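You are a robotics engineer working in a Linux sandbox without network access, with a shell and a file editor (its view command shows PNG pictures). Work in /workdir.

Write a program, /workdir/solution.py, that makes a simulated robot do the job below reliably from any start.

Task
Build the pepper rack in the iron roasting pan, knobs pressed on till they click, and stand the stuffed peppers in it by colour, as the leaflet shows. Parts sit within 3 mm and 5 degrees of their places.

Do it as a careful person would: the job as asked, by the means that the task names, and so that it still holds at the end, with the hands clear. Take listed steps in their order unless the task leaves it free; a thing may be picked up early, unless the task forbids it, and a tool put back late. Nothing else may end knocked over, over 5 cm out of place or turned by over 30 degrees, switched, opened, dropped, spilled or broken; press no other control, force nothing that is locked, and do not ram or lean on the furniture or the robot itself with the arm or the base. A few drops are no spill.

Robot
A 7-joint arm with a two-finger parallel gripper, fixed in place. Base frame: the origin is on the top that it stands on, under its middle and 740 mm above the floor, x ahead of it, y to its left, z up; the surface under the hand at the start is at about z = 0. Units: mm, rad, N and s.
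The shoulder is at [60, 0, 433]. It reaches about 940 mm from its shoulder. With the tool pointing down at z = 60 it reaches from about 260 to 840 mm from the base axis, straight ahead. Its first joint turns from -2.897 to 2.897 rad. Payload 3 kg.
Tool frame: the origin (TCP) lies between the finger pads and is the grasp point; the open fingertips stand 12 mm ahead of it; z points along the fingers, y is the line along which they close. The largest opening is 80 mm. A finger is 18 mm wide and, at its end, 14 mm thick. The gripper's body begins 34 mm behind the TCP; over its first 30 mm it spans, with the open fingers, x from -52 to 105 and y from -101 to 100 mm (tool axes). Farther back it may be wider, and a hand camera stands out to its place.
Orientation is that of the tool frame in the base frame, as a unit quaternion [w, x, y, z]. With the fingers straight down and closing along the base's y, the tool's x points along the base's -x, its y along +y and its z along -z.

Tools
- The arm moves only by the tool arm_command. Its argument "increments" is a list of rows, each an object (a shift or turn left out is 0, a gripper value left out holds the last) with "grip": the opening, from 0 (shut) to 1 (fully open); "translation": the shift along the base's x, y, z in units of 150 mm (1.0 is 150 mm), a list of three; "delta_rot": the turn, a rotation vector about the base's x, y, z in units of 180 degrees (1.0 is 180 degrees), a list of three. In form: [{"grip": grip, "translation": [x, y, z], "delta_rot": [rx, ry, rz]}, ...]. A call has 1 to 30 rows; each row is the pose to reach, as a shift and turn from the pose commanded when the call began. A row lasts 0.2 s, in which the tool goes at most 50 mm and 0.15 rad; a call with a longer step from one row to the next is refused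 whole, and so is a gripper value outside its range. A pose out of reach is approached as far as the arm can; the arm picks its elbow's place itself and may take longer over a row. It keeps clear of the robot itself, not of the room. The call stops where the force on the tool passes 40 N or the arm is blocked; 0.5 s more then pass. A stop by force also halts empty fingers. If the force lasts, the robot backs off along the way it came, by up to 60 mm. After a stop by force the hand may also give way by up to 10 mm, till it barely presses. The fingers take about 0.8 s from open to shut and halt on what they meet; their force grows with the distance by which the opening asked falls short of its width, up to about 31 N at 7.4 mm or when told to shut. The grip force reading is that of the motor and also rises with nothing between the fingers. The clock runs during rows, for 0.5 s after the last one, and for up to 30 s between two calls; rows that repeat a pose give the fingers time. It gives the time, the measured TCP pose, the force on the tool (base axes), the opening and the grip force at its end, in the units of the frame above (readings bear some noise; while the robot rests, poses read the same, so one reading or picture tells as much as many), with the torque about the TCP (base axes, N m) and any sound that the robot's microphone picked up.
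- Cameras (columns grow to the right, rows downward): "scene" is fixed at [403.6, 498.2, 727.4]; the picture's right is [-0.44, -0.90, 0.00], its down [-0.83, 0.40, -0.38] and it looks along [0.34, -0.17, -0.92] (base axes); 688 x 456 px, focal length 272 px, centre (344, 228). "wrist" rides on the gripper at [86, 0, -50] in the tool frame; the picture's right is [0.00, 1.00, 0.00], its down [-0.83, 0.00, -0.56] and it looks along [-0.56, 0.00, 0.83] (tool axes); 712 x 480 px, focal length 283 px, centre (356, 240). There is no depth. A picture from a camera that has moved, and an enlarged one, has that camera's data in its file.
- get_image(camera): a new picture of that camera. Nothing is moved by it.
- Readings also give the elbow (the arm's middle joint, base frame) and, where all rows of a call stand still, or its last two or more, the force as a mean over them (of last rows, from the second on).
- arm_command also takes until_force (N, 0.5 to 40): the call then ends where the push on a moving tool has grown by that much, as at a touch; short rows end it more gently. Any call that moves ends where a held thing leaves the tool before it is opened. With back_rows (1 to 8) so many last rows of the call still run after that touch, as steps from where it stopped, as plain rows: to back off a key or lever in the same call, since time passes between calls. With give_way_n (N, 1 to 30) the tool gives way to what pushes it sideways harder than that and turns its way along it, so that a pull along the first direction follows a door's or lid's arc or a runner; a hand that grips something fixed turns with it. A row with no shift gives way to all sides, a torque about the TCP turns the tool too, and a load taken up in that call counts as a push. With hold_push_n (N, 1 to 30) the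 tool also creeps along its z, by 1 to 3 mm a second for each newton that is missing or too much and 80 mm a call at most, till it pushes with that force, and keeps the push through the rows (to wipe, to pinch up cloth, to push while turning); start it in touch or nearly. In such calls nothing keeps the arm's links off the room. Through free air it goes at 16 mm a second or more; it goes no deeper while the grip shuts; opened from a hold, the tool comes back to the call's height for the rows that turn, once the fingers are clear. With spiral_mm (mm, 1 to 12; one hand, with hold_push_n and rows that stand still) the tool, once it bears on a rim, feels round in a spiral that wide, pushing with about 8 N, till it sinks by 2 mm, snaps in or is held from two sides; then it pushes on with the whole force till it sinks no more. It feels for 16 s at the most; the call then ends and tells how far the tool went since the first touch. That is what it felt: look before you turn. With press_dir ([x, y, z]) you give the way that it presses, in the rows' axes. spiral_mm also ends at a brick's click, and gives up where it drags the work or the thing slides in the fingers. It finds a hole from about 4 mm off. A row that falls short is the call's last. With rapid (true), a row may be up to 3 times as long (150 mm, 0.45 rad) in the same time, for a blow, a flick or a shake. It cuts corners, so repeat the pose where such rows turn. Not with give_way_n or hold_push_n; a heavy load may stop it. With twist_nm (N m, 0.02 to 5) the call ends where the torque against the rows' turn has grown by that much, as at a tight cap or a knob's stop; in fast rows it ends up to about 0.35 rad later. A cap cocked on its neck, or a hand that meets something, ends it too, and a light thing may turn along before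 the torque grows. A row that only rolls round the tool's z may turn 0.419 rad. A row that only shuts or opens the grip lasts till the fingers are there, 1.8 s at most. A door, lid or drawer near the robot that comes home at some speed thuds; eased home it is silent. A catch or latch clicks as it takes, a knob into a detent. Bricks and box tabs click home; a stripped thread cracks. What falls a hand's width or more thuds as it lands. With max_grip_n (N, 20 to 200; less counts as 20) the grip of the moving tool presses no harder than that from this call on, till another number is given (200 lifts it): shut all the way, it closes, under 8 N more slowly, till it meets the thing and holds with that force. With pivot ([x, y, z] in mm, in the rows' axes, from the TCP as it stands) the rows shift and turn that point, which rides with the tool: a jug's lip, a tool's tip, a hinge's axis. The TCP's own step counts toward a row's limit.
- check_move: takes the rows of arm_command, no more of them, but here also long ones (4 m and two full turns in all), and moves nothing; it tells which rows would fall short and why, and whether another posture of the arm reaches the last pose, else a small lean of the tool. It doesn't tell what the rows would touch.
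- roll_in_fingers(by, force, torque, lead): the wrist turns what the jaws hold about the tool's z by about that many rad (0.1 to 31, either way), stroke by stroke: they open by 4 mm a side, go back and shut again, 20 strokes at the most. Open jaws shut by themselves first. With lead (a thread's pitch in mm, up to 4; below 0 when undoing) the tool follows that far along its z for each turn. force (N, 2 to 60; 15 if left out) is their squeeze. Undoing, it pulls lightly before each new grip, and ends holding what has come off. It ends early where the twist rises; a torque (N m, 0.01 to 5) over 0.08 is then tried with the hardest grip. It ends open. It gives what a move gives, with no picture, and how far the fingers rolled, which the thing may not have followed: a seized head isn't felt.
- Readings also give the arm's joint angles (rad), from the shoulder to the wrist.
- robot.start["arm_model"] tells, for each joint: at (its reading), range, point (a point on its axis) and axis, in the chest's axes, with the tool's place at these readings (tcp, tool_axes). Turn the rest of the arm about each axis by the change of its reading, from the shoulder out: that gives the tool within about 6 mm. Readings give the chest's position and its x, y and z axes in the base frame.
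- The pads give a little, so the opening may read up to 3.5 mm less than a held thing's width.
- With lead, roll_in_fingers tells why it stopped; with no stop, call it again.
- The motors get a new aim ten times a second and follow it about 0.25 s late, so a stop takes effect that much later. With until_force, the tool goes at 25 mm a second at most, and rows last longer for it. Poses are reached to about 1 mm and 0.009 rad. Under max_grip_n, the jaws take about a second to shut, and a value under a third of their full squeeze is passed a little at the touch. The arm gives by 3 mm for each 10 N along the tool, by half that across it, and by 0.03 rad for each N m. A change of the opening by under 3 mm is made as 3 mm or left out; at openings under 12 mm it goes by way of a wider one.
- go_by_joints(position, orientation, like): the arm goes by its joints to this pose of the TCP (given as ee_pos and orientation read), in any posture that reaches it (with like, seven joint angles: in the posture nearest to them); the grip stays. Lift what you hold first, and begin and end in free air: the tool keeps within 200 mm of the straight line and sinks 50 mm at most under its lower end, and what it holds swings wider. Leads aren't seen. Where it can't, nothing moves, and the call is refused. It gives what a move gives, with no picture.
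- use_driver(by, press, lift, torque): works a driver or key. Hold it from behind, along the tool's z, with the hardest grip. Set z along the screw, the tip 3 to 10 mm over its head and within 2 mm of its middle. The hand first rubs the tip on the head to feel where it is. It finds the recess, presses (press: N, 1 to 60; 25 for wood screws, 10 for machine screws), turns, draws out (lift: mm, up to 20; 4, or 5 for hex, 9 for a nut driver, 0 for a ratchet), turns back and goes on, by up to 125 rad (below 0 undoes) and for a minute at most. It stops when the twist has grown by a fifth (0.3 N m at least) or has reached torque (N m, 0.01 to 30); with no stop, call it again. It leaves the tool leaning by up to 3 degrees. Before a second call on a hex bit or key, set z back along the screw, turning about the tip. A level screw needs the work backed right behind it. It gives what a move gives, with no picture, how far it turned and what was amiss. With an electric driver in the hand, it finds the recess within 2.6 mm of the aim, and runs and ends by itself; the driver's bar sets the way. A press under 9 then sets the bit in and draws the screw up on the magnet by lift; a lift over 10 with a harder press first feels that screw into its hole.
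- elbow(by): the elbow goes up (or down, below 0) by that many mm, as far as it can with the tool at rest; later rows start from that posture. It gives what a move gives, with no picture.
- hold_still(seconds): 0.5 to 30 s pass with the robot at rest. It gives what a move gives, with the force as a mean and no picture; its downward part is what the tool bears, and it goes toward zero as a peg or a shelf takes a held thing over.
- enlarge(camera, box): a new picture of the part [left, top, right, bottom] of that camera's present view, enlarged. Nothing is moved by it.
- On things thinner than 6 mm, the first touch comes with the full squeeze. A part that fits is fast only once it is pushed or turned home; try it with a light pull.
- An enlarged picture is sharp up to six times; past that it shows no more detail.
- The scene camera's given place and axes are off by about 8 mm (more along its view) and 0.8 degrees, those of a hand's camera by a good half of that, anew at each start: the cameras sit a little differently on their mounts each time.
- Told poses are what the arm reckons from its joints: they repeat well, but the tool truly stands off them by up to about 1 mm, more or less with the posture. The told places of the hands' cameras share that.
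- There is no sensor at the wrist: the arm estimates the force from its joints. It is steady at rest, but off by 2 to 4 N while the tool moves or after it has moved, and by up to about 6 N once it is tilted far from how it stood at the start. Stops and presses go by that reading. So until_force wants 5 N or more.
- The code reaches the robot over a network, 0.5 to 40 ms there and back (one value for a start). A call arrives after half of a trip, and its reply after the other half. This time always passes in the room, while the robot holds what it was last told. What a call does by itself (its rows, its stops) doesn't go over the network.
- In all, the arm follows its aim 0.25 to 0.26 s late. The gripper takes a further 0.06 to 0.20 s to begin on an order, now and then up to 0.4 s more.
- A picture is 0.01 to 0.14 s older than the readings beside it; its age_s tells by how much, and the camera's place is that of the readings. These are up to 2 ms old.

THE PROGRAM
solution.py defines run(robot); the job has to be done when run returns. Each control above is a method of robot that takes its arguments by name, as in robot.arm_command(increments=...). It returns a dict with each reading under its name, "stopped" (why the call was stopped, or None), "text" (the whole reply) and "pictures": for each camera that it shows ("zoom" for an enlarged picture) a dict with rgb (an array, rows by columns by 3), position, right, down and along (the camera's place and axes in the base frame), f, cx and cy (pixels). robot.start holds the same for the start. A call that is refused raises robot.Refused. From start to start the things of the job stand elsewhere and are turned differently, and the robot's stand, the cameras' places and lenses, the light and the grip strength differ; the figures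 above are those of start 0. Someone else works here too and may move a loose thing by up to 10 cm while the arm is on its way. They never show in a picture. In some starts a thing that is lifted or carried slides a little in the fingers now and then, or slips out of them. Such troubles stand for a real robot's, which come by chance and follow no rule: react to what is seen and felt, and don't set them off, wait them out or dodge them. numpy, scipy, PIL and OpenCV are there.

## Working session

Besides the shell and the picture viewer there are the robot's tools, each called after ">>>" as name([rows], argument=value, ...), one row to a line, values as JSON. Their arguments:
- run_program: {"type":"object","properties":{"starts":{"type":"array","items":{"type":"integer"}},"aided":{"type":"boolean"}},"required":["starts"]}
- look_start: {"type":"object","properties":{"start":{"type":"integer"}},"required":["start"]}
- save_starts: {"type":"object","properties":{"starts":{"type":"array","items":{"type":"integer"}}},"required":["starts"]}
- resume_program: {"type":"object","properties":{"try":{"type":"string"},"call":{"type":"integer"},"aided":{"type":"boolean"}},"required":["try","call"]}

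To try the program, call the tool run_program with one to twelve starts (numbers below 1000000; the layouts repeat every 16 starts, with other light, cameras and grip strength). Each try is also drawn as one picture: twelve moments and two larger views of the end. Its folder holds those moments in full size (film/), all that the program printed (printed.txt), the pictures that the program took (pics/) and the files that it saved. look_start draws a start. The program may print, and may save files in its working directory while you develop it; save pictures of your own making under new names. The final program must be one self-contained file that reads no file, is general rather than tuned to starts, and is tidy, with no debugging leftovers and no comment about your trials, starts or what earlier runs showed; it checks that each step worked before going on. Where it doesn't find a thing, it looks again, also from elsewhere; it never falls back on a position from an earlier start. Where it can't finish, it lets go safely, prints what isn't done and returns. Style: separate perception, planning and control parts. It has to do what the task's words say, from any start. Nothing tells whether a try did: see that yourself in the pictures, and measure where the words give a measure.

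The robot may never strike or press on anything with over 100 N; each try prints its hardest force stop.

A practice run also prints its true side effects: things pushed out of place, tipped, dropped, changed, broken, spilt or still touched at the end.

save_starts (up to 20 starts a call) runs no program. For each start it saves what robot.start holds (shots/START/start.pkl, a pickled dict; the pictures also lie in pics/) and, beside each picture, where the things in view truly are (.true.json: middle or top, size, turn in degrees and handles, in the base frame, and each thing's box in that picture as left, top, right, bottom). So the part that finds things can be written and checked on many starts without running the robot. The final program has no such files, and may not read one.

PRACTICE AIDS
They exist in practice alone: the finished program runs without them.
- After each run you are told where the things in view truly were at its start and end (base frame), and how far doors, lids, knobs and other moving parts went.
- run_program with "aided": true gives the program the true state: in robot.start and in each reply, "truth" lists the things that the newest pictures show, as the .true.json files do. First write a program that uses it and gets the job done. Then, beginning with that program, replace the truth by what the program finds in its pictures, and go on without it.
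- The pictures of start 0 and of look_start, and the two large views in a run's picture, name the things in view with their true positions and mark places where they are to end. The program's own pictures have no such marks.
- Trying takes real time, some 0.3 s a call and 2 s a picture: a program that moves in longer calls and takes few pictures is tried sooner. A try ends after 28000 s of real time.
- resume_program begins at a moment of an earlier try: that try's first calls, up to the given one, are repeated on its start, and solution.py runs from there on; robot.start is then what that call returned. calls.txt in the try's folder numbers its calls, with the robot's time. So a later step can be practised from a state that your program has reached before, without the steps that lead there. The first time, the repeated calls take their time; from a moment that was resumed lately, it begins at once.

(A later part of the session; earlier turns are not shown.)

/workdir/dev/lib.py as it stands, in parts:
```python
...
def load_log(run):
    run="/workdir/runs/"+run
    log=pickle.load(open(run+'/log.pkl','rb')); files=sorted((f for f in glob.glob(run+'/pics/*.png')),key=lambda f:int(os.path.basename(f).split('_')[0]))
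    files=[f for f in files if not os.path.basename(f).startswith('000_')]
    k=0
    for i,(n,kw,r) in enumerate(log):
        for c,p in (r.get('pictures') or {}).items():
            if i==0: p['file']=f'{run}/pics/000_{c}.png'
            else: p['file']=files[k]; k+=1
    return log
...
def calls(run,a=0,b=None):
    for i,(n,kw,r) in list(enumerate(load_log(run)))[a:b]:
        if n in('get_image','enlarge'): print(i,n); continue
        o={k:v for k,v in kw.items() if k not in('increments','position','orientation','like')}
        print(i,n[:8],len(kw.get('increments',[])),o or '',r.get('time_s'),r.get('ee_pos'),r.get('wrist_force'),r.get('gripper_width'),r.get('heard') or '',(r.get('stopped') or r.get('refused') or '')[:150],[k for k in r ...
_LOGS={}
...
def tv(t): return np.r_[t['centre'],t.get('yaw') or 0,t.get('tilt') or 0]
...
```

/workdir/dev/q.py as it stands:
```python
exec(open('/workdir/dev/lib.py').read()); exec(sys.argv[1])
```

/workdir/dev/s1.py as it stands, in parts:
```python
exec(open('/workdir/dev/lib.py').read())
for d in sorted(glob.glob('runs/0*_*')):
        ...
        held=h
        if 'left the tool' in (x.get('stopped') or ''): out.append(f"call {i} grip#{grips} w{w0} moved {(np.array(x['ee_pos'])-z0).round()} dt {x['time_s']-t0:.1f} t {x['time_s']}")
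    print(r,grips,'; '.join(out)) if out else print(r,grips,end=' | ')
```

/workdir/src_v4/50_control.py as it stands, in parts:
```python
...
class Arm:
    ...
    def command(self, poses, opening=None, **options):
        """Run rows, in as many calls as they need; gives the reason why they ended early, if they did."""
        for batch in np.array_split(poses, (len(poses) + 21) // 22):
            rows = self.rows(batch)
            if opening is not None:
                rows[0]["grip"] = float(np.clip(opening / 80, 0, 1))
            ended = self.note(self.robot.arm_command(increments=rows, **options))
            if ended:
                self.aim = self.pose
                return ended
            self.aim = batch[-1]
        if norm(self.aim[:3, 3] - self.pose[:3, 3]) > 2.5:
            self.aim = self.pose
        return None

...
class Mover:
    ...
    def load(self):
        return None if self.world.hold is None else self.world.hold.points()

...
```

>>> run_program(starts=[108,109,110,111,113,114,115,117,122,123], aided=true)

```text
start 108: the program ran to its end; ended at 375 s after 341 calls; force stops 0; side effects: none; picture: runs/022_start108/film.png
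truly, at the start (base frame, mm): iron roasting pan middle [336.0, -136.0, 10.0], turned -132.0 degrees; rack leg middle [114.0, -220.0, 38.0], turned -135.0 degrees; rack leg middle [64.0, -269.0, 38.0], turned -135.0 degrees; holed plate middle [146.0, -400.0, 29.0], turned -135.0 degrees; stuffed pepper middle [516.0, 190.0, 40.0], turned -135.0 degrees; stuffed pepper middle [516.0, 111.0, 40.0], turned -135.0 degrees; stuffed pepper middle [436.0, 32.0, 40.0], turned -135.0 degrees; stuffed pepper middle [515.0, 32.0, 40.0], turned -135.0 degrees; stuffed pepper middle [476.0, 151.0, 40.0], turned -135.0 degrees; stuffed pepper middle [397.0, 71.0, 40.0], turned -135.0 degrees; stuffed pepper middle [595.0, 111.0, 40.0], turned -135.0 degrees; stuffed pepper middle [476.0, 71.0, 40.0], turned -135.0 degrees; stuffed pepper middle [436.0, 111.0, 40.0], turned -135.0 degrees; stuffed pepper middle [555.0, 151.0, 40.0], turned -135.0 degrees; stuffed pepper middle [476.0, -8.0, 40.0], turned -135.0 degrees; wooden knob middle [44.0, -323.0, 24.0], turned 47.0 degrees
truly, at the end (base frame, mm): iron roasting pan middle [336.0, -136.0, 10.0], turned -132.0 degrees; rack leg middle [261.0, -221.0, 35.0], turned -132.0 degrees; rack leg middle [413.0, -51.0, 35.0], turned -132.0 degrees; holed plate middle [337.0, -136.0, 52.0], turned -132.0 degrees; stuffed pepper middle [436.0, 32.0, 40.0], turned -135.0 degrees; stuffed pepper middle [303.0, -172.0, 40.0], turned -177.0 degrees; wooden knob middle [261.0, -221.0, 64.0], turned 110.0 degrees; wooden knob middle [413.0, -50.0, 64.0], turned 107.0 degrees; rack leaflet middle [513.0, -324.0, 133.0], turned -136.0 degrees; ribbed parts board middle [100.0, -354.0, 11.0], turned -135.0 degrees; pepper filling block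 middle [496.0, 91.0, 18.0], turned -135.0 degrees
cpu 38 calls 342 [65] Setback: dropped on purpose.|[173] Setback: dropped on purpose.|[243] Setback: dropped on purpose.|[340] Setback: test is built.

start 109: the program ran to its end; ended at 453 s after 386 calls; force stops 0; side effects: none; picture: runs/022_start109/film.png
truly, at the start (base frame, mm): iron roasting pan middle [534.0, 135.0, 10.0], turned -131.0 degrees; rack leg middle [361.0, 28.0, 38.0], turned -135.0 degrees; rack leg middle [312.0, -22.0, 38.0], turned -135.0 degrees; holed plate middle [393.0, -153.0, 29.0], turned -135.0 degrees; stuffed pepper middle [763.0, 438.0, 40.0], turned -135.0 degrees; stuffed pepper middle [763.0, 358.0, 40.0], turned -135.0 degrees; stuffed pepper middle [684.0, 279.0, 40.0], turned -135.0 degrees; stuffed pepper middle [763.0, 279.0, 40.0], turned -135.0 degrees; stuffed pepper middle [723.0, 398.0, 40.0], turned -135.0 degrees; stuffed pepper middle [644.0, 319.0, 40.0], turned -135.0 degrees; stuffed pepper middle [842.0, 358.0, 40.0], turned -135.0 degrees; stuffed pepper middle [723.0, 319.0, 40.0], turned -135.0 degrees; stuffed pepper middle [684.0, 358.0, 40.0], turned -135.0 degrees; stuffed pepper middle [803.0, 398.0, 40.0], turned -135.0 degrees; stuffed pepper middle [723.0, 240.0, 40.0], turned -135.0 degrees; wooden knob middle [291.0, -68.0, 24.0], turned -179.0 degrees
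truly, at the end (base frame, mm): iron roasting pan middle [534.0, 135.0, 10.0], turned -131.0 degrees; rack leg middle [608.0, 221.0, 35.0], turned -131.0 degrees; holed plate middle [534.0, 134.0, 52.0], turned -130.0 degrees; stuffed pepper middle [763.0, 438.0, 40.0], turned -135.0 degrees; stuffed pepper middle [763.0, 358.0, 40.0], turned -135.0 degrees; stuffed pepper middle [684.0, 279.0, 40.0], turned -135.0 degrees; stuffed pepper middle [763.0, 279.0, 40.0], turned -135.0 degrees; stuffed pepper middle [723.0, 398.0, 40.0], turned -135.0 degrees; stuffed pepper middle [644.0, 319.0, 40.0], turned -135.0 degrees; stuffed pepper middle [842.0, 358.0, 40.0], turned -135.0 degrees; stuffed pepper middle [723.0, 319.0, 40.0], turned -135.0 degrees; stuffed pepper middle [502.0, 97.0, 40.0], turned -131.0 degrees; stuffed pepper middle [803.0, 398.0, 40.0], turned -135.0 degrees; stuffed pepper middle [723.0, 240.0, 40.0], turned -135.0 degrees; wooden knob middle [608.0, 221.0, 64.0], turned -147.0 degrees; wooden knob middle [460.0, 48.0, 64.0], turned 132.0 degrees
cpu 56 calls 387 [57] Setback: dropped on purpose.|[155] Setback: dropped on purpose.|[257] Setback: dropped on purpose.|[385] Setback: test is built.

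start 110: the program ran to its end; ended at 1543 s after 950 calls; force stops 1, the hardest at 42 N; side effects: none; picture: runs/022_start110/film.png
truly, at the start (base frame, mm): iron roasting pan middle [281.0, -91.0, 10.0], turned -130.0 degrees; rack leg middle [114.0, -220.0, 38.0], turned -135.0 degrees; rack leg middle [64.0, -269.0, 38.0], turned -135.0 degrees; holed plate middle [146.0, -400.0, 29.0], turned -135.0 degrees; stuffed pepper middle [516.0, 190.0, 40.0], turned -135.0 degrees; stuffed pepper middle [516.0, 111.0, 40.0], turned -135.0 degrees; stuffed pepper middle [436.0, 32.0, 40.0], turned -135.0 degrees; stuffed pepper middle [515.0, 32.0, 40.0], turned -135.0 degrees; stuffed pepper middle [476.0, 151.0, 40.0], turned -135.0 degrees; stuffed pepper middle [397.0, 71.0, 40.0], turned -135.0 degrees; stuffed pepper middle [595.0, 111.0, 40.0], turned -135.0 degrees; stuffed pepper middle [476.0, 71.0, 40.0], turned -135.0 degrees; stuffed pepper middle [436.0, 111.0, 40.0], turned -135.0 degrees; stuffed pepper middle [555.0, 150.0, 40.0], turned -135.0 degrees; stuffed pepper middle [476.0, -8.0, 40.0], turned -135.0 degrees; wooden knob middle [15.0, -319.0, 24.0], turned 45.0 degrees
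truly, at the end (base frame, mm): iron roasting pan middle [281.0, -91.0, 10.0], turned -130.0 degrees; rack leg middle [207.0, -177.0, 35.0], turned -130.0 degrees; rack leg middle [308.0, -265.0, 39.0], turned -137.0 degrees; holed plate middle [146.0, -400.0, 29.0], turned -135.0 degrees; stuffed pepper middle [516.0, 190.0, 40.0], turned -135.0 degrees; stuffed pepper middle [516.0, 111.0, 40.0], turned -135.0 degrees; stuffed pepper middle [436.0, 32.0, 40.0], turned -135.0 degrees; stuffed pepper middle [515.0, 32.0, 40.0], turned -135.0 degrees; stuffed pepper middle [476.0, 151.0, 40.0], turned -135.0 degrees; stuffed pepper middle [397.0, 71.0, 40.0], turned -135.0 degrees; stuffed pepper middle [595.0, 111.0, 40.0], turned -135.0 degrees; stuffed pepper middle [476.0, 71.0, 40.0], turned -135.0 degrees; stuffed pepper middle [436.0, 111.0, 40.0], turned -135.0 degrees; stuffed pepper middle [555.0, 150.0, 40.0], turned -135.0 degrees; stuffed pepper middle [476.0, -8.0, 40.0], turned -135.0 degrees; wooden knob middle [15.0, -319.0, 24.0], turned 45.0 degrees
cpu 917 calls 951 und to move a leg.|[738] Setback: no way was found to move a leg.|[807] Setback: no way was found to move a leg.|[856] Setback: no way was found to move a leg.|[878] Setback: no way was found to move a leg.|[948] Setback: there is no other leg.|[948] Giving up: too many attempts brought no progress.

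start 111: the program ran to its end; ended at 470 s after 400 calls; force stops 0; side effects: none; picture: runs/022_start111/film.png
truly, at the start (base frame, mm): iron roasting pan middle [264.0, 178.0, 10.0], turned -89.0 degrees; rack leg middle [215.0, -27.0, 38.0], turned -89.0 degrees; rack leg middle [216.0, -97.0, 38.0], turned -89.0 degrees; holed plate middle [366.0, -129.0, 29.0], turned -89.0 degrees; stuffed pepper middle [230.0, 549.0, 40.0], turned -90.0 degrees; stuffed pepper middle [286.0, 493.0, 40.0], turned -90.0 degrees; stuffed pepper middle [286.0, 381.0, 40.0], turned -90.0 degrees; stuffed pepper middle [342.0, 437.0, 40.0], turned -90.0 degrees; stuffed pepper middle [230.0, 493.0, 40.0], turned -90.0 degrees; stuffed pepper middle [230.0, 381.0, 40.0], turned -90.0 degrees; stuffed pepper middle [342.0, 549.0, 40.0], turned -90.0 degrees; stuffed pepper middle [286.0, 437.0, 40.0], turned -90.0 degrees; stuffed pepper middle [230.0, 437.0, 40.0], turned -90.0 degrees; stuffed pepper middle [286.0, 549.0, 40.0], turned -90.0 degrees; stuffed pepper middle [342.0, 381.0, 40.0], turned -90.0 degrees; wooden knob middle [245.0, -170.0, 24.0], turned 1.0 degrees
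truly, at the end (base frame, mm): iron roasting pan middle [264.0, 178.0, 10.0], turned -89.0 degrees; rack leg middle [215.0, 20.0, 18.0], turned -97.0 degrees; rack leg middle [263.0, 293.0, 35.0], turned -89.0 degrees; holed plate middle [366.0, -129.0, 29.0], turned -89.0 degrees; stuffed pepper middle [230.0, 549.0, 40.0], turned -90.0 degrees; stuffed pepper middle [286.0, 493.0, 40.0], turned -90.0 degrees; stuffed pepper middle [286.0, 381.0, 40.0], turned -90.0 degrees; stuffed pepper middle [342.0, 437.0, 40.0], turned -90.0 degrees; stuffed pepper middle [230.0, 493.0, 40.0], turned -90.0 degrees; stuffed pepper middle [230.0, 381.0, 40.0], turned -90.0 degrees; stuffed pepper middle [342.0, 549.0, 40.0], turned -90.0 degrees; stuffed pepper middle [286.0, 437.0, 40.0], turned -90.0 degrees; stuffed pepper middle [230.0, 437.0, 40.0], turned -90.0 degrees; stuffed pepper middle [286.0, 549.0, 40.0], turned -90.0 degrees; stuffed pepper middle [342.0, 381.0, 40.0], turned -90.0 degrees; wooden knob middle [245.0, -170.0, 24.0], turned 1.0 degrees
cpu 119 calls 401 ve a leg.|[307] Setback: no way was found to move a leg.|[331] Setback: no way was found to move a leg.|[354] Setback: no way was found to move a leg.|[376] Setback: no way was found to move a leg.|[398] Setback: no way was found to move a leg.|[398] Giving up: too many attempts brought no progress.

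start 113: the program ran to its end; ended at 444 s after 380 calls; force stops 0; side effects: none; picture: runs/022_start113/film.png
truly, at the start (base frame, mm): iron roasting pan middle [278.0, -95.0, 10.0], turned -137.0 degrees; rack leg middle [114.0, -220.0, 38.0], turned -135.0 degrees; rack leg middle [64.0, -269.0, 38.0], turned -135.0 degrees; holed plate middle [146.0, -400.0, 29.0], turned -135.0 degrees; stuffed pepper middle [516.0, 190.0, 40.0], turned -135.0 degrees; stuffed pepper middle [516.0, 111.0, 40.0], turned -135.0 degrees; stuffed pepper middle [436.0, 32.0, 40.0], turned -135.0 degrees; stuffed pepper middle [515.0, 32.0, 40.0], turned -135.0 degrees; stuffed pepper middle [476.0, 151.0, 40.0], turned -135.0 degrees; stuffed pepper middle [397.0, 71.0, 40.0], turned -135.0 degrees; stuffed pepper middle [595.0, 111.0, 40.0], turned -135.0 degrees; stuffed pepper middle [476.0, 71.0, 40.0], turned -135.0 degrees; stuffed pepper middle [436.0, 111.0, 40.0], turned -135.0 degrees; stuffed pepper middle [555.0, 150.0, 40.0], turned -135.0 degrees; stuffed pepper middle [476.0, -8.0, 40.0], turned -135.0 degrees; wooden knob middle [28.0, -337.0, 24.0], turned 25.0 degrees
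truly, at the end (base frame, mm): iron roasting pan middle [278.0, -95.0, 10.0], turned -137.0 degrees; rack leg middle [195.0, -173.0, 35.0], turned -137.0 degrees; rack leg middle [362.0, -18.0, 35.0], turned -137.0 degrees; holed plate middle [279.0, -95.0, 52.0], turned -137.0 degrees; stuffed pepper middle [436.0, 32.0, 40.0], turned -135.0 degrees; stuffed pepper middle [515.0, 32.0, 40.0], turned -135.0 degrees; stuffed pepper middle [397.0, 71.0, 40.0], turned -135.0 degrees; stuffed pepper middle [242.0, -130.0, 40.0], turned -167.0 degrees; stuffed pepper middle [476.0, -8.0, 40.0], turned -135.0 degrees; wooden knob middle [195.0, -173.0, 64.0], turned 69.0 degrees; wooden knob middle [362.0, -18.0, 64.0], turned -95.0 degrees; ribbed parts board middle [100.0, -354.0, 11.0], turned -135.0 degrees; rack leaflet middle [541.0, -243.0, 133.0], turned -126.0 degrees; pepper filling block middle [496.0, 91.0, 18.0], turned -135.0 degrees
cpu 56 calls 381 [57] Setback: dropped on purpose.|[170] Setback: dropped on purpose.|[242] Setback: dropped on purpose.|[379] Setback: test is built.

start 114: the program ran to its end; ended at 521 s after 449 calls; force stops 0; side effects: none; picture: runs/022_start114/film.png
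truly, at the start (base frame, mm): iron roasting pan middle [396.0, 0.0, 10.0], turned -141.0 degrees; rack leg middle [217.0, -113.0, 38.0], turned -138.0 degrees; rack leg middle [165.0, -160.0, 38.0], turned -138.0 degrees; holed plate middle [239.0, -295.0, 29.0], turned -138.0 degrees; stuffed pepper middle [622.0, 296.0, 40.0], turned -135.0 degrees; stuffed pepper middle [622.0, 217.0, 40.0], turned -135.0 degrees; stuffed pepper middle [542.0, 138.0, 40.0], turned -135.0 degrees; stuffed pepper middle [622.0, 138.0, 40.0], turned -135.0 degrees; stuffed pepper middle [582.0, 257.0, 40.0], turned -135.0 degrees; stuffed pepper middle [503.0, 177.0, 40.0], turned -135.0 degrees; stuffed pepper middle [701.0, 217.0, 40.0], turned -135.0 degrees; stuffed pepper middle [582.0, 177.0, 40.0], turned -135.0 degrees; stuffed pepper middle [542.0, 217.0, 40.0], turned -135.0 degrees; stuffed pepper middle [661.0, 257.0, 40.0], turned -135.0 degrees; stuffed pepper middle [582.0, 98.0, 40.0], turned -135.0 degrees; wooden knob middle [105.0, -225.0, 24.0], turned -76.0 degrees
truly, at the end (base frame, mm): iron roasting pan middle [396.0, 0.0, 10.0], turned -141.0 degrees; rack leg middle [485.0, 72.0, 35.0], turned -141.0 degrees; holed plate middle [396.0, 1.0, 52.0], turned -141.0 degrees; stuffed pepper middle [622.0, 296.0, 40.0], turned -135.0 degrees; stuffed pepper middle [622.0, 217.0, 40.0], turned -135.0 degrees; stuffed pepper middle [542.0, 138.0, 40.0], turned -135.0 degrees; stuffed pepper middle [622.0, 138.0, 40.0], turned -135.0 degrees; stuffed pepper middle [582.0, 257.0, 40.0], turned -135.0 degrees; stuffed pepper middle [503.0, 177.0, 40.0], turned -135.0 degrees; stuffed pepper middle [701.0, 217.0, 40.0], turned -135.0 degrees; stuffed pepper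 middle [582.0, 177.0, 40.0], turned -135.0 degrees; stuffed pepper middle [542.0, 217.0, 40.0], turned -135.0 degrees; stuffed pepper middle [661.0, 257.0, 40.0], turned -135.0 degrees; stuffed pepper middle [357.0, -31.0, 40.0], turned -141.0 degrees; wooden knob middle [307.0, -71.0, 64.0], turned -22.0 degrees; wooden knob middle [485.0, 72.0, 64.0], turned -96.0 degrees
cpu 61 calls 450 [91] Setback: dropped on purpose.|[244] Setback: dropped on purpose.|[375] Setback: dropped on purpose.|[448] Setback: test is built.

start 115: the program ran to its end; ended at 560 s after 483 calls; force stops 0; side effects: none; picture: runs/022_start115/film.png
truly, at the start (base frame, mm): iron roasting pan middle [373.0, -78.0, 10.0], turned 135.0 degrees; rack leg middle [136.0, -172.0, 38.0], turned -135.0 degrees; rack leg middle [86.0, -222.0, 38.0], turned -135.0 degrees; holed plate middle [167.0, -353.0, 29.0], turned -135.0 degrees; stuffed pepper middle [551.0, 225.0, 40.0], turned -135.0 degrees; stuffed pepper middle [551.0, 146.0, 40.0], turned -135.0 degrees; stuffed pepper middle [472.0, 67.0, 40.0], turned -135.0 degrees; stuffed pepper middle [551.0, 67.0, 40.0], turned -135.0 degrees; stuffed pepper middle [511.0, 186.0, 40.0], turned -135.0 degrees; stuffed pepper middle [432.0, 107.0, 40.0], turned -135.0 degrees; stuffed pepper middle [630.0, 146.0, 40.0], turned -135.0 degrees; stuffed pepper middle [511.0, 107.0, 40.0], turned -135.0 degrees; stuffed pepper middle [472.0, 146.0, 40.0], turned -135.0 degrees; stuffed pepper middle [590.0, 186.0, 40.0], turned -135.0 degrees; stuffed pepper middle [511.0, 27.0, 40.0], turned -135.0 degrees; wooden knob middle [37.0, -271.0, 24.0], turned 45.0 degrees
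truly, at the end (base frame, mm): iron roasting pan middle [373.0, -78.0, 10.0], turned 135.0 degrees; rack leg middle [453.0, -159.0, 35.0], turned -45.0 degrees; holed plate middle [373.0, -77.0, 52.0], turned -45.0 degrees; stuffed pepper middle [551.0, 146.0, 40.0], turned -135.0 degrees; stuffed pepper middle [472.0, 67.0, 40.0], turned -135.0 degrees; stuffed pepper middle [551.0, 67.0, 40.0], turned -135.0 degrees; stuffed pepper middle [511.0, 186.0, 40.0], turned -135.0 degrees; stuffed pepper middle [432.0, 107.0, 40.0], turned -135.0 degrees; stuffed pepper middle [511.0, 107.0, 40.0], turned -135.0 degrees; stuffed pepper middle [472.0, 146.0, 40.0], turned -135.0 degrees; stuffed pepper middle [338.0, -41.0, 40.0], turned -159.0 degrees; wooden knob middle [292.0, 3.0, 64.0], turned 89.0 degrees; wooden knob middle [453.0, -159.0, 64.0], turned 134.0 degrees; pepper filling block middle [531.0, 126.0, 18.0], turned -135.0 degrees; rack leaflet middle [495.0, -315.0, 133.0], turned -134.0 degrees; ribbed parts board middle [121.0, -307.0, 11.0], turned -135.0 degrees
cpu 66 calls 484 [63] Setback: dropped on purpose.|[187] Setback: the hand could not rise: stopped in row 3: the held thi|[290] Setback: dropped on purpose.|[365] Setback: dropped on purpose.|[482] Setback: test is built.

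start 117: the program ran to its end; ended at 421 s after 378 calls; force stops 0; side effects: none; picture: runs/022_start117/film.png
truly, at the start (base frame, mm): iron roasting pan middle [283.0, 72.0, 10.0], turned -89.0 degrees; rack leg middle [236.0, -125.0, 38.0], turned -90.0 degrees; rack leg middle [236.0, -195.0, 38.0], turned -90.0 degrees; holed plate middle [386.0, -230.0, 29.0], turned -90.0 degrees; stuffed pepper middle [230.0, 449.0, 40.0], turned -90.0 degrees; stuffed pepper middle [286.0, 393.0, 40.0], turned -90.0 degrees; stuffed pepper middle [286.0, 281.0, 40.0], turned -90.0 degrees; stuffed pepper middle [342.0, 337.0, 40.0], turned -90.0 degrees; stuffed pepper middle [230.0, 393.0, 40.0], turned -90.0 degrees; stuffed pepper middle [230.0, 281.0, 40.0], turned -90.0 degrees; stuffed pepper middle [342.0, 449.0, 40.0], turned -90.0 degrees; stuffed pepper middle [286.0, 337.0, 40.0], turned -90.0 degrees; stuffed pepper middle [230.0, 337.0, 40.0], turned -90.0 degrees; stuffed pepper middle [286.0, 449.0, 40.0], turned -90.0 degrees; stuffed pepper middle [342.0, 281.0, 40.0], turned -90.0 degrees; wooden knob middle [236.0, -265.0, 24.0], turned 90.0 degrees
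truly, at the end (base frame, mm): iron roasting pan middle [283.0, 72.0, 10.0], turned -89.0 degrees; rack leg middle [286.0, -42.0, 35.0], turned -89.0 degrees; rack leg middle [282.0, 187.0, 35.0], turned -89.0 degrees; holed plate middle [283.0, 73.0, 52.0], turned -89.0 degrees; stuffed pepper middle [286.0, 281.0, 40.0], turned -90.0 degrees; stuffed pepper middle [230.0, 393.0, 40.0], turned -90.0 degrees; stuffed pepper middle [230.0, 281.0, 40.0], turned -90.0 degrees; stuffed pepper middle [230.0, 337.0, 40.0], turned -90.0 degrees; stuffed pepper middle [284.0, 23.0, 40.0], turned -134.0 degrees; stuffed pepper middle [342.0, 281.0, 40.0], turned -90.0 degrees; wooden knob middle [282.0, 187.0, 64.0], turned -164.0 degrees; wooden knob middle [286.0, -42.0, 64.0], turned -13.0 degrees; ribbed parts board middle [321.0, -230.0, 11.0], turned -90.0 degrees; rack leaflet middle [581.0, 190.0, 133.0], turned -85.0 degrees; pepper filling block middle [286.0, 365.0, 18.0], turned -90.0 degrees
cpu 40 calls 379 [99] Setback: dropped on purpose.|[170] Setback: dropped on purpose.|[273] Setback: dropped on purpose.|[377] Setback: test is built.

start 122: the program ran to its end; ended at 422 s after 332 calls; force stops 0; side effects: none; picture: runs/022_start122/film.png
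truly, at the start (base frame, mm): iron roasting pan middle [492.0, -109.0, 10.0], turned -46.0 degrees; rack leg middle [611.0, -273.0, 38.0], turned -46.0 degrees; rack leg middle [659.0, -323.0, 38.0], turned -46.0 degrees; holed plate middle [791.0, -243.0, 29.0], turned -46.0 degrees; stuffed pepper middle [199.0, 127.0, 40.0], turned -45.0 degrees; stuffed pepper middle [278.0, 127.0, 40.0], turned -45.0 degrees; stuffed pepper middle [357.0, 47.0, 40.0], turned -45.0 degrees; stuffed pepper middle [357.0, 127.0, 40.0], turned -45.0 degrees; stuffed pepper middle [238.0, 87.0, 40.0], turned -45.0 degrees; stuffed pepper middle [317.0, 8.0, 40.0], turned -45.0 degrees; stuffed pepper middle [278.0, 206.0, 40.0], turned -45.0 degrees; stuffed pepper middle [317.0, 87.0, 40.0], turned -45.0 degrees; stuffed pepper middle [278.0, 47.0, 40.0], turned -45.0 degrees; stuffed pepper middle [238.0, 166.0, 40.0], turned -45.0 degrees; stuffed pepper middle [397.0, 87.0, 40.0], turned -45.0 degrees; wooden knob middle [705.0, -407.0, 24.0], turned -170.0 degrees
truly, at the end (base frame, mm): iron roasting pan middle [492.0, -109.0, 10.0], turned -46.0 degrees; rack leg middle [412.0, -27.0, 35.0], turned -46.0 degrees; rack leg middle [572.0, -191.0, 35.0], turned -46.0 degrees; holed plate middle [492.0, -109.0, 52.0], turned -46.0 degrees; stuffed pepper middle [199.0, 127.0, 40.0], turned -45.0 degrees; stuffed pepper middle [278.0, 127.0, 40.0], turned -45.0 degrees; stuffed pepper middle [357.0, 47.0, 40.0], turned -45.0 degrees; stuffed pepper middle [357.0, 127.0, 40.0], turned -45.0 degrees; stuffed pepper middle [238.0, 87.0, 40.0], turned -45.0 degrees; stuffed pepper middle [317.0, 8.0, 40.0], turned -45.0 degrees; stuffed pepper middle [278.0, 206.0, 40.0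], turned -45.0 degrees; stuffed pepper middle [317.0, 87.0, 40.0], turned -45.0 degrees; stuffed pepper middle [458.0, -72.0, 40.0], turned -60.0 degrees; stuffed pepper middle [238.0, 166.0, 40.0], turned -45.0 degrees; stuffed pepper middle [397.0, 87.0, 40.0], turned -45.0 degrees; wooden knob middle [571.0, -191.0, 64.0], turned -155.0 degrees
cpu 39 calls 333 [84] Setback: dropped on purpose.|[153] Setback: dropped on purpose.|[223] Setback: dropped on purpose.|[331] Setback: test is built.

start 123: the program ran to its end; ended at 429 s after 391 calls; force stops 0; side effects: none; picture: runs/022_start123/film.png
truly, at the start (base frame, mm): iron roasting pan middle [304.0, 201.0, 10.0], turned -166.0 degrees; rack leg middle [236.0, -25.0, 38.0], turned -90.0 degrees; rack leg middle [236.0, -95.0, 38.0], turned -90.0 degrees; holed plate middle [386.0, -130.0, 29.0], turned -90.0 degrees; stuffed pepper middle [230.0, 549.0, 40.0], turned -90.0 degrees; stuffed pepper middle [286.0, 493.0, 40.0], turned -90.0 degrees; stuffed pepper middle [286.0, 381.0, 40.0], turned -90.0 degrees; stuffed pepper middle [342.0, 437.0, 40.0], turned -90.0 degrees; stuffed pepper middle [230.0, 493.0, 40.0], turned -90.0 degrees; stuffed pepper middle [230.0, 381.0, 40.0], turned -90.0 degrees; stuffed pepper middle [342.0, 549.0, 40.0], turned -90.0 degrees; stuffed pepper middle [286.0, 437.0, 40.0], turned -90.0 degrees; stuffed pepper middle [230.0, 437.0, 40.0], turned -90.0 degrees; stuffed pepper middle [286.0, 549.0, 40.0], turned -90.0 degrees; stuffed pepper middle [342.0, 381.0, 40.0], turned -90.0 degrees; wooden knob middle [236.0, -165.0, 24.0], turned 90.0 degrees
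truly, at the end (base frame, mm): iron roasting pan middle [304.0, 201.0, 10.0], turned -166.0 degrees; rack leg middle [414.0, 229.0, 35.0], turned 14.0 degrees; holed plate middle [304.0, 202.0, 52.0], turned 14.0 degrees; stuffed pepper middle [230.0, 549.0, 40.0], turned -90.0 degrees; stuffed pepper middle [286.0, 493.0, 40.0], turned -90.0 degrees; stuffed pepper middle [286.0, 381.0, 40.0], turned -90.0 degrees; stuffed pepper middle [342.0, 437.0, 40.0], turned -90.0 degrees; stuffed pepper middle [230.0, 493.0, 40.0], turned -90.0 degrees; stuffed pepper middle [230.0, 381.0, 40.0], turned -90.0 degrees; stuffed pepper middle [342.0, 549.0, 40.0], turned -90.0 degrees; stuffed pepper middle [286.0, 437.0, 40.0], turned -90.0 degrees; stuffed pepper middle [230.0, 437.0, 40.0], turned -90.0 degrees; stuffed pepper middle [286.0, 549.0, 40.0], turned -90.0 degrees; stuffed pepper middle [257.0, 190.0, 40.0], turned -91.0 degrees; wooden knob middle [415.0, 229.0, 64.0], turned 165.0 degrees; wooden knob middle [193.0, 174.0, 64.0], turned -45.0 degrees
cpu 40 calls 392 [91] Setback: dropped on purpose.|[193] Setback: dropped on purpose.|[295] Setback: dropped on purpose.|[352] Setback: the knob did not go home.|[390] Setback: test is built.
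```

```bash
cd /workdir; grep -v " pan [12] " runs/022_start110/out.txt | sed -n 8,34p | cut -c1-170; python dev/q.py "truth_moves('022_start110','leg',12)"; OMP_NUM_THREADS=1 python dev/t12.py 022_start111 | cut -c1-170 | head -8;  grep -v " pan [12] " runs/022_start111/out.txt | sed -n 8,28p | cut -c1-170
```

```text
[46] TAKE leg 4.8 [-1.0, -30.0, -0.0] [-85.0, -30.0] [0.0, 0.0, 56.0]  63.8
[47]  see leg sup 1.00 clear 0.84 doubt 0.07 [0.2, 0.0] -0.0
[55] DROP leg 7 of 18 [258.0, -226.0, 134.0]
[57] Setback: dropped on purpose.
[72] find leg 0 of 2 [] | [(0.41, 0.66, 381, -274), (0.4, 0.59, 368, -289), (0.61, 0.48, 277, -242), (0.39, 0.52, 229, -299), (0.48, 0.51, 158, -264)]
[72] fallen leg 140 6 0.47/0.73[152, -166, 28] az45 tilt66 0.45/0.63[135, -179, 18] az-130 tilt107 0.60/0.61[135, -180, 3] az-136 tilt84
[81]  refit leg sup 0.58 clear 0.62 doubt 0.39 ev 37 [150, -165, 6] az45 tilt82 3
[90]  refit leg sup 0.49 clear 0.66 doubt 0.39 ev 45 [189, -228, 34] az-133 tilt89 3
[99]  refit leg sup 0.49 clear 0.63 doubt 0.24 ev 23 [150, -166, 18] az44 tilt69 3
[99]  see leg sup 0.99 clear 0.88 doubt 0.10 [0.3, 0.3] 0.1
[115] find leg 0 of 2 [] | [(0.45, 0.16, 72, -264), (0.62, 0.45, 72, -178), (0.32, 0.37, 453, 177), (0.41, 0.41, 157, -262), (0.29, 0.35, 381, -269)]
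[115] fallen leg 520 5 0.55/0.60[398, 15, -5] az45 tilt56 0.71/0.65[394, -11, -8] az-135 tilt101 0.74/0.53[372, 10, 10] az-135 tilt68
[128]  refit leg sup 0.58 clear 0.35 doubt 0.20 ev 55 [401, -4, -21] az-136 tilt135 3
[137]  refit leg sup 0.71 clear 0.48 doubt 0.29 ev 61 [373, 9, 10] az-135 tilt67 3
[142] TAKE leg 2.8 [31.0, -42.0, 0.0] [10.0, -42.0] [0.0, 0.0, 43.0]  203.1
[143]  see leg sup 0.86 clear 0.85 doubt 0.05 [0.1, -0.4] 0.2
[153]  hand leg sup 0.71 doubt 0.18 [0.0, -0.6, 0.6] [-0.0, -0.0, 0.5]
[155] Setback: a move ended early: stopped in row 3: the force on the tool passed its limit at 42 N (the readings are from af.
[164]  hand leg sup 0.46 doubt 0.40 [0.0, -0.8, -4.4] [-0.0, -0.0, 0.8]
[170] Setback: the leg did not go home.
[173]  hand leg sup 0.45 doubt 0.34 [0.0, -0.9, -2.1] [-0.0, 0.0, 0.8]
[177]  seated [0.6, -0.6, 5.2] [] True
[190]  refit leg sup 0.85 clear 0.88 doubt 0.16 ev 210 [207, -177, 35] az0 tilt0 3
[190] Setback: no way was found to move a leg.
[205] find leg 0 of 2 [] | [(0.36, 0.46, 284, -1), (0.12, 0.12, 332, 79), (0.41, 0.4, 419, -11), (0.44, 0.38, 400, 8), (0.45, 0.42, 399, 121)]
[205] fallen leg 140 1 0.62/0.57[383, 29, 22] az46 tilt80 0.69/-0.00[402, 7, 33] az48 tilt87 0.73/0.07[373, 5, 41] az-133 tilt95
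[214]  refit leg sup 0.53 clear 0.46 doubt 0.29 ev 25 [370, 15, 16] az-129 tilt106 3
  53 rack leg [  65. -269.   55. -135.    1.]
  54 rack leg [  65. -269.  108. -135.    1.]
  55 rack leg [ 258. -226.  108. -133.    1.]
  56 rack leg [ 274. -240.   46. -135.   19.]
  149 rack leg [ 114. -220.   56. -135.    0.]
  150 rack leg [ 113. -220.  109. -135.    0.]
  152 rack leg [ 207. -177.  105. -130.    0.]
  155 rack leg [ 207. -177.   74. -131.   22.]
  155 rack leg [ 265. -230.   57. -133.   17.]
  157 rack leg [ 207. -178.  140. -131.   22.]
  157 rack leg [ 288. -248.   42. -137.   14.]
  159 rack leg [ 329. -104.  191. -105.   38.]
022_start111 [214.  20.  16.] 79.0 picks 0 rescues 0 [475.6 241.4   0.  -85.7]
   g[13. 38. 22.] w40 head/lean/roll [ -8. -30.   3.] fing -7.8 holder3 hand 10.8 plate1 strain [0.  0.9]
   g[ 9. 38. 19.] w40 head/lean/roll [173.  -0. -20.] fing -8.0 holder3 hand -0.2 holder2 strain [inf inf]
   g[12. 38. 20.] w40 head/lean/roll [172.  -0. -11.] fing -8.0 holder3 hand 18.6 holder2 strain [inf inf]
   g[12. 20. 20.] w40 head/lean/roll [172.  -0. -11.] fing -8.1 holder3 hand 18.5 holder2 strain [inf inf]
   g[13. 38. 22.] w40 head/lean/roll [172.  25.  -3.] fing -8.1 holder3 hand -0.8 plate0 strain [1.  1.3]
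   g[13. 38. 22.] w40 head/lean/roll [ -8. -42.   3.] fing -8.2 holder3 hand -0.3 plate0 strain [0. 0.]
   g[11. 38. 22.] w40 head/lean/roll [172.  15.  -3.] fing -8.3 holder3 hand 16.8 plate0 strain [ 1. inf]
[46] TAKE leg 6.9 [18.0, -30.0, 0.0] [-70.0, -30.0] [0.0, 0.0, 56.0]  62.6
[47]  see leg sup 0.85 clear 0.84 doubt 0.07 [0.1, 0.2] 0.5
[59]  hand leg sup 0.82 doubt 0.18 [-0.0, -0.6, -3.7] [-0.0, -0.0, -2.7]
[64]  seated [-0.1, 0.1, 0.1] [] True
[76]  refit leg sup 0.81 clear 0.89 doubt 0.15 ev 191 [263, 292, 35] az0 tilt0 3
[80] TAKE leg 3.5 [11.0, -42.0, 0.0] [-17.0, -42.0] [0.0, 0.0, 43.0]  98.0
[81]  see leg sup 0.81 clear 0.81 doubt 0.06 [0.3, 0.0] 0.4
[88] DROP leg 0 of 4 [215.0, -27.0, 121.0]
[90] Setback: dropped on purpose.
[105] find leg 0 of 2 [] | [(0.31, 0.48, 298, -45), (0.49, 0.34, 220, -81), (0.3, 0.38, 207, 95), (0.29, 0.4, 298, -30), (0.28, 0.38, 198, -79)]
[105] fallen leg 140 5 0.75/0.91[214, 20, 17] az84 tilt80 0.75/0.91[214, 20, 17] az84 tilt80 0.75/0.91[214, 20, 17] az84 tilt80
[115]  refit leg sup 0.77 clear 0.90 doubt 0.12 ev 228 [215, 19, 17] az83 tilt78 3
[115]  see knob sup 1.00 clear 0.82 doubt 0.14 [0.1, -0.6] 0.0
[115] Setback: no way was found to move a leg.
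[129] find leg 0 of 2 [] | [(0.41, 0.44, 348, 1), (0.43, 0.22, 224, 28), (0.2, 0.45, 206, 108), (0.33, 0.35, 331, 1), (0.19, 0.39, 206, 129)]
[129] fallen leg 140 5 0.66/0.90[214, 20, 16] az83 tilt81 0.69/0.90[212, 0, 13] az-96 tilt99 0.67/0.90[215, 20, 16] az83 tilt81
[139]  refit leg sup 0.82 clear 0.91 doubt 0.17 ev 233 [215, 19, 18] az84 tilt78 3
[139] Setback: no way was found to move a leg.
[154] find leg 0 of 2 [] | [(0.19, 0.41, 206, 105), (0.18, 0.35, 206, 152), (0.17, 0.37, 206, 124), (0.24, 0.3, 322, 96), (0.23, 0.36, 296, -12)]
[154] fallen leg 140 3 0.74/0.90[214, 20, 16] az83 tilt81 0.74/0.90[214, 20, 16] az83 tilt81 0.75/0.90[212, 0, 13] az-97 tilt99
[163]  refit leg sup 0.72 clear 0.90 doubt 0.12 ev 182 [214, 19, 17] az84 tilt79 3
```

```bash
cd /workdir; python dev/q.py "
r='022_start110'
print([i for i,(n,k,x) in enumerate(L(r)[:200]) if n in('get_image','enlarge')])
for i in (56,57,61,65,72,99,143,153,154,155,156,157,160,190): print(i,truth_at(r,i,'leg'))
calls(r,153,158)
idx=[i for i,(n,k,x) in enumerate(L(r)[:200]) if n in('get_image','enlarge') and i>57]
pics(r,idx[:4]+[153,154])
" | cut -c1-230
```

```text
[2, 4, 6, 8, 10, 12, 14, 16, 19, 22, 25, 28, 31, 34, 38, 47, 63, 66, 69, 72, 75, 78, 81, 84, 87, 90, 93, 96, 99, 101, 103, 105, 107, 109, 111, 113, 115, 122, 125, 128, 131, 134, 137, 143, 153, 154, 161, 164, 165, 173, 174, 183, 18
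56 [('rack leg', [114.0, -220.0, 38.0, -135.0, 0.0]), ('rack leg', [274.0, -240.0, 46.0, -135.0, 19.0])]
57 [('rack leg', [114.0, -220.0, 38.0, -135.0, 0.0]), ('rack leg', [274.0, -240.0, 46.0, -135.0, 19.0])]
61 [('rack leg', [114.0, -220.0, 38.0, -135.0, 0.0]), ('rack leg', [274.0, -240.0, 46.0, -135.0, 19.0])]
65 [('rack leg', [114.0, -220.0, 38.0, -135.0, 0.0]), ('rack leg', [274.0, -240.0, 46.0, -135.0, 19.0])]
72 [('rack leg', [114.0, -220.0, 38.0, -135.0, 0.0]), ('rack leg', [274.0, -240.0, 46.0, -135.0, 19.0])]
99 [('rack leg', [114.0, -220.0, 38.0, -135.0, 0.0]), ('rack leg', [274.0, -240.0, 46.0, -135.0, 19.0])]
143 [('rack leg', [114.0, -220.0, 38.0, -135.0, 0.0]), ('rack leg', [274.0, -240.0, 46.0, -135.0, 19.0])]
153 [('rack leg', [207.0, -177.0, 105.0, -130.0, 0.0]), ('rack leg', [274.0, -240.0, 46.0, -135.0, 19.0])]
154 [('rack leg', [206.0, -178.0, 105.0, -130.0, 0.0]), ('rack leg', [274.0, -240.0, 46.0, -135.0, 19.0])]
155 [('rack leg', [207.0, -177.0, 74.0, -131.0, 22.0]), ('rack leg', [265.0, -230.0, 57.0, -133.0, 17.0])]
156 [('rack leg', [208.0, -178.0, 74.0, -131.0, 22.0]), ('rack leg', [265.0, -230.0, 57.0, -133.0, 17.0])]
157 [('rack leg', [207.0, -178.0, 140.0, -131.0, 22.0]), ('rack leg', [288.0, -248.0, 42.0, -137.0, 14.0])]
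160 [('rack leg', [329.0, -103.0, 191.0, -105.0, 38.0]), ('rack leg', [288.0, -248.0, 42.0, -137.0, 14.0])]
190 [('rack leg', [207.0, -177.0, 35.0, -130.0, 0.0]), ('rack leg', [308.0, -265.0, 39.0, -137.0, 10.0])]
153 enlarge
154 enlarge
155 arm_comm 3  214.4 [205.4, -175.2, 85.4] [-1.2, 1.9, 2.6] 7.7  stopped in row 3: the force on the tool passed its limit at 42 N (the readings are from after the stop); the commanded pose is now the measured one  
156 arm_comm 1 {'max_grip_n': 200.0} 215.1 [205.7, -175.5, 85.6] [-0.6, 1.3, 1.5] 7.7    
157 arm_comm 3  216.2 [205.5, -175.6, 150.9] [0.6, 1.5, 0.2] 7.7    
```

View /workdir/m0.png

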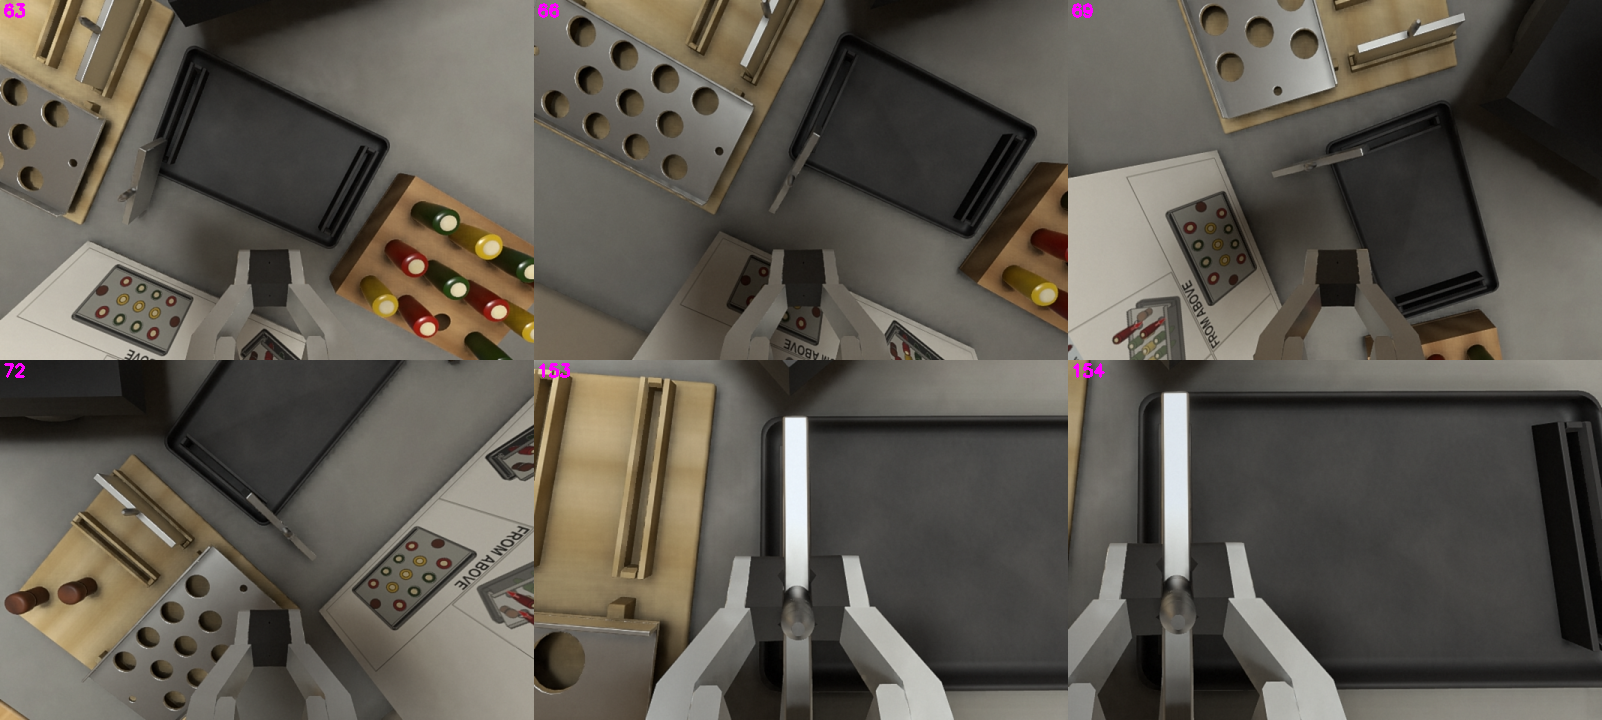

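```bash
cd /workdir; cat dev/s1.py | head -30; cat > dev/s2.py <<'E'
exec(open('/workdir/dev/lib.py').read())
n=0
for p in sorted(glob.glob('/workdir/runs/*/log.pkl')):
    run=p.split('/')[-2]; log=pickle.load(open(p,'rb')); n+=1
    grips=[i for i,(c,k,r) in enumerate(log) if c=='arm_command' and 'max_grip_n' in k and k['increments'][0].get('grip')==0 and r['gripper_width']>3]
    for i,(c,k,r) in enumerate(log):
        if 'left the tool' in (r.get('stopped') or '') and not any('grip' in x for x in k.get('increments',[])):
            g=max(j for j in grips if j<i); a,b=log[g][2],r
            print(run,i,'grip#',grips.index(g)+1,'w',a['gripper_width'],'dt %.1f'%(b['time_s']-a['time_s']),'t',b['time_s'],'moved',(np.array(b['ee_pos'])-a['ee_pos']).round(),[ (t['name'][:8],tv(t).tolist()) for t in next((x[2]['truth'] for x in log[i+1:] if x[2].get('pictures') and x[2].get('truth')),[]) if (t.get('tilt') or 0)>4])
print(n)
E
python dev/s2.py | cut -c1-220
```

```text
exec(open('/workdir/dev/lib.py').read())
for d in sorted(glob.glob('runs/0*_*')):
    r=os.path.basename(d)
    if r[:3]<sys.argv[1] or not os.path.exists(d+'/log.pkl'): continue
    log=pickle.load(open(d+'/log.pkl','rb')); grips=0; out=[]; held=False
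    for i,(n,k,x) in enumerate(log):
        if 'ee_pos' not in x: continue
        h=x['finger_force']>8 and x['gripper_width']>3
        if h and not held: grips+=1; z0=np.array(x['ee_pos']); t0=x['time_s']; w0=x['gripper_width']
        held=h
        if 'left the tool' in (x.get('stopped') or ''): out.append(f"call {i} grip#{grips} w{w0} moved {(np.array(x['ee_pos'])-z0).round()} dt {x['time_s']-t0:.1f} t {x['time_s']}")
    print(r,grips,'; '.join(out)) if out else print(r,grips,end=' | ')Traceback (most recent call last):
  File "/workdir/dev/s2.py", line 5, in <module>
    grips=[i for i,(c,k,r) in enumerate(log) if c=='arm_command' and 'max_grip_n' in k and k['increments'][0].get('grip')==0 and r['gripper_width']>3]
                   ^^^^^^^
ValueError: not enough values to unpack (expected 3, got 2)
```

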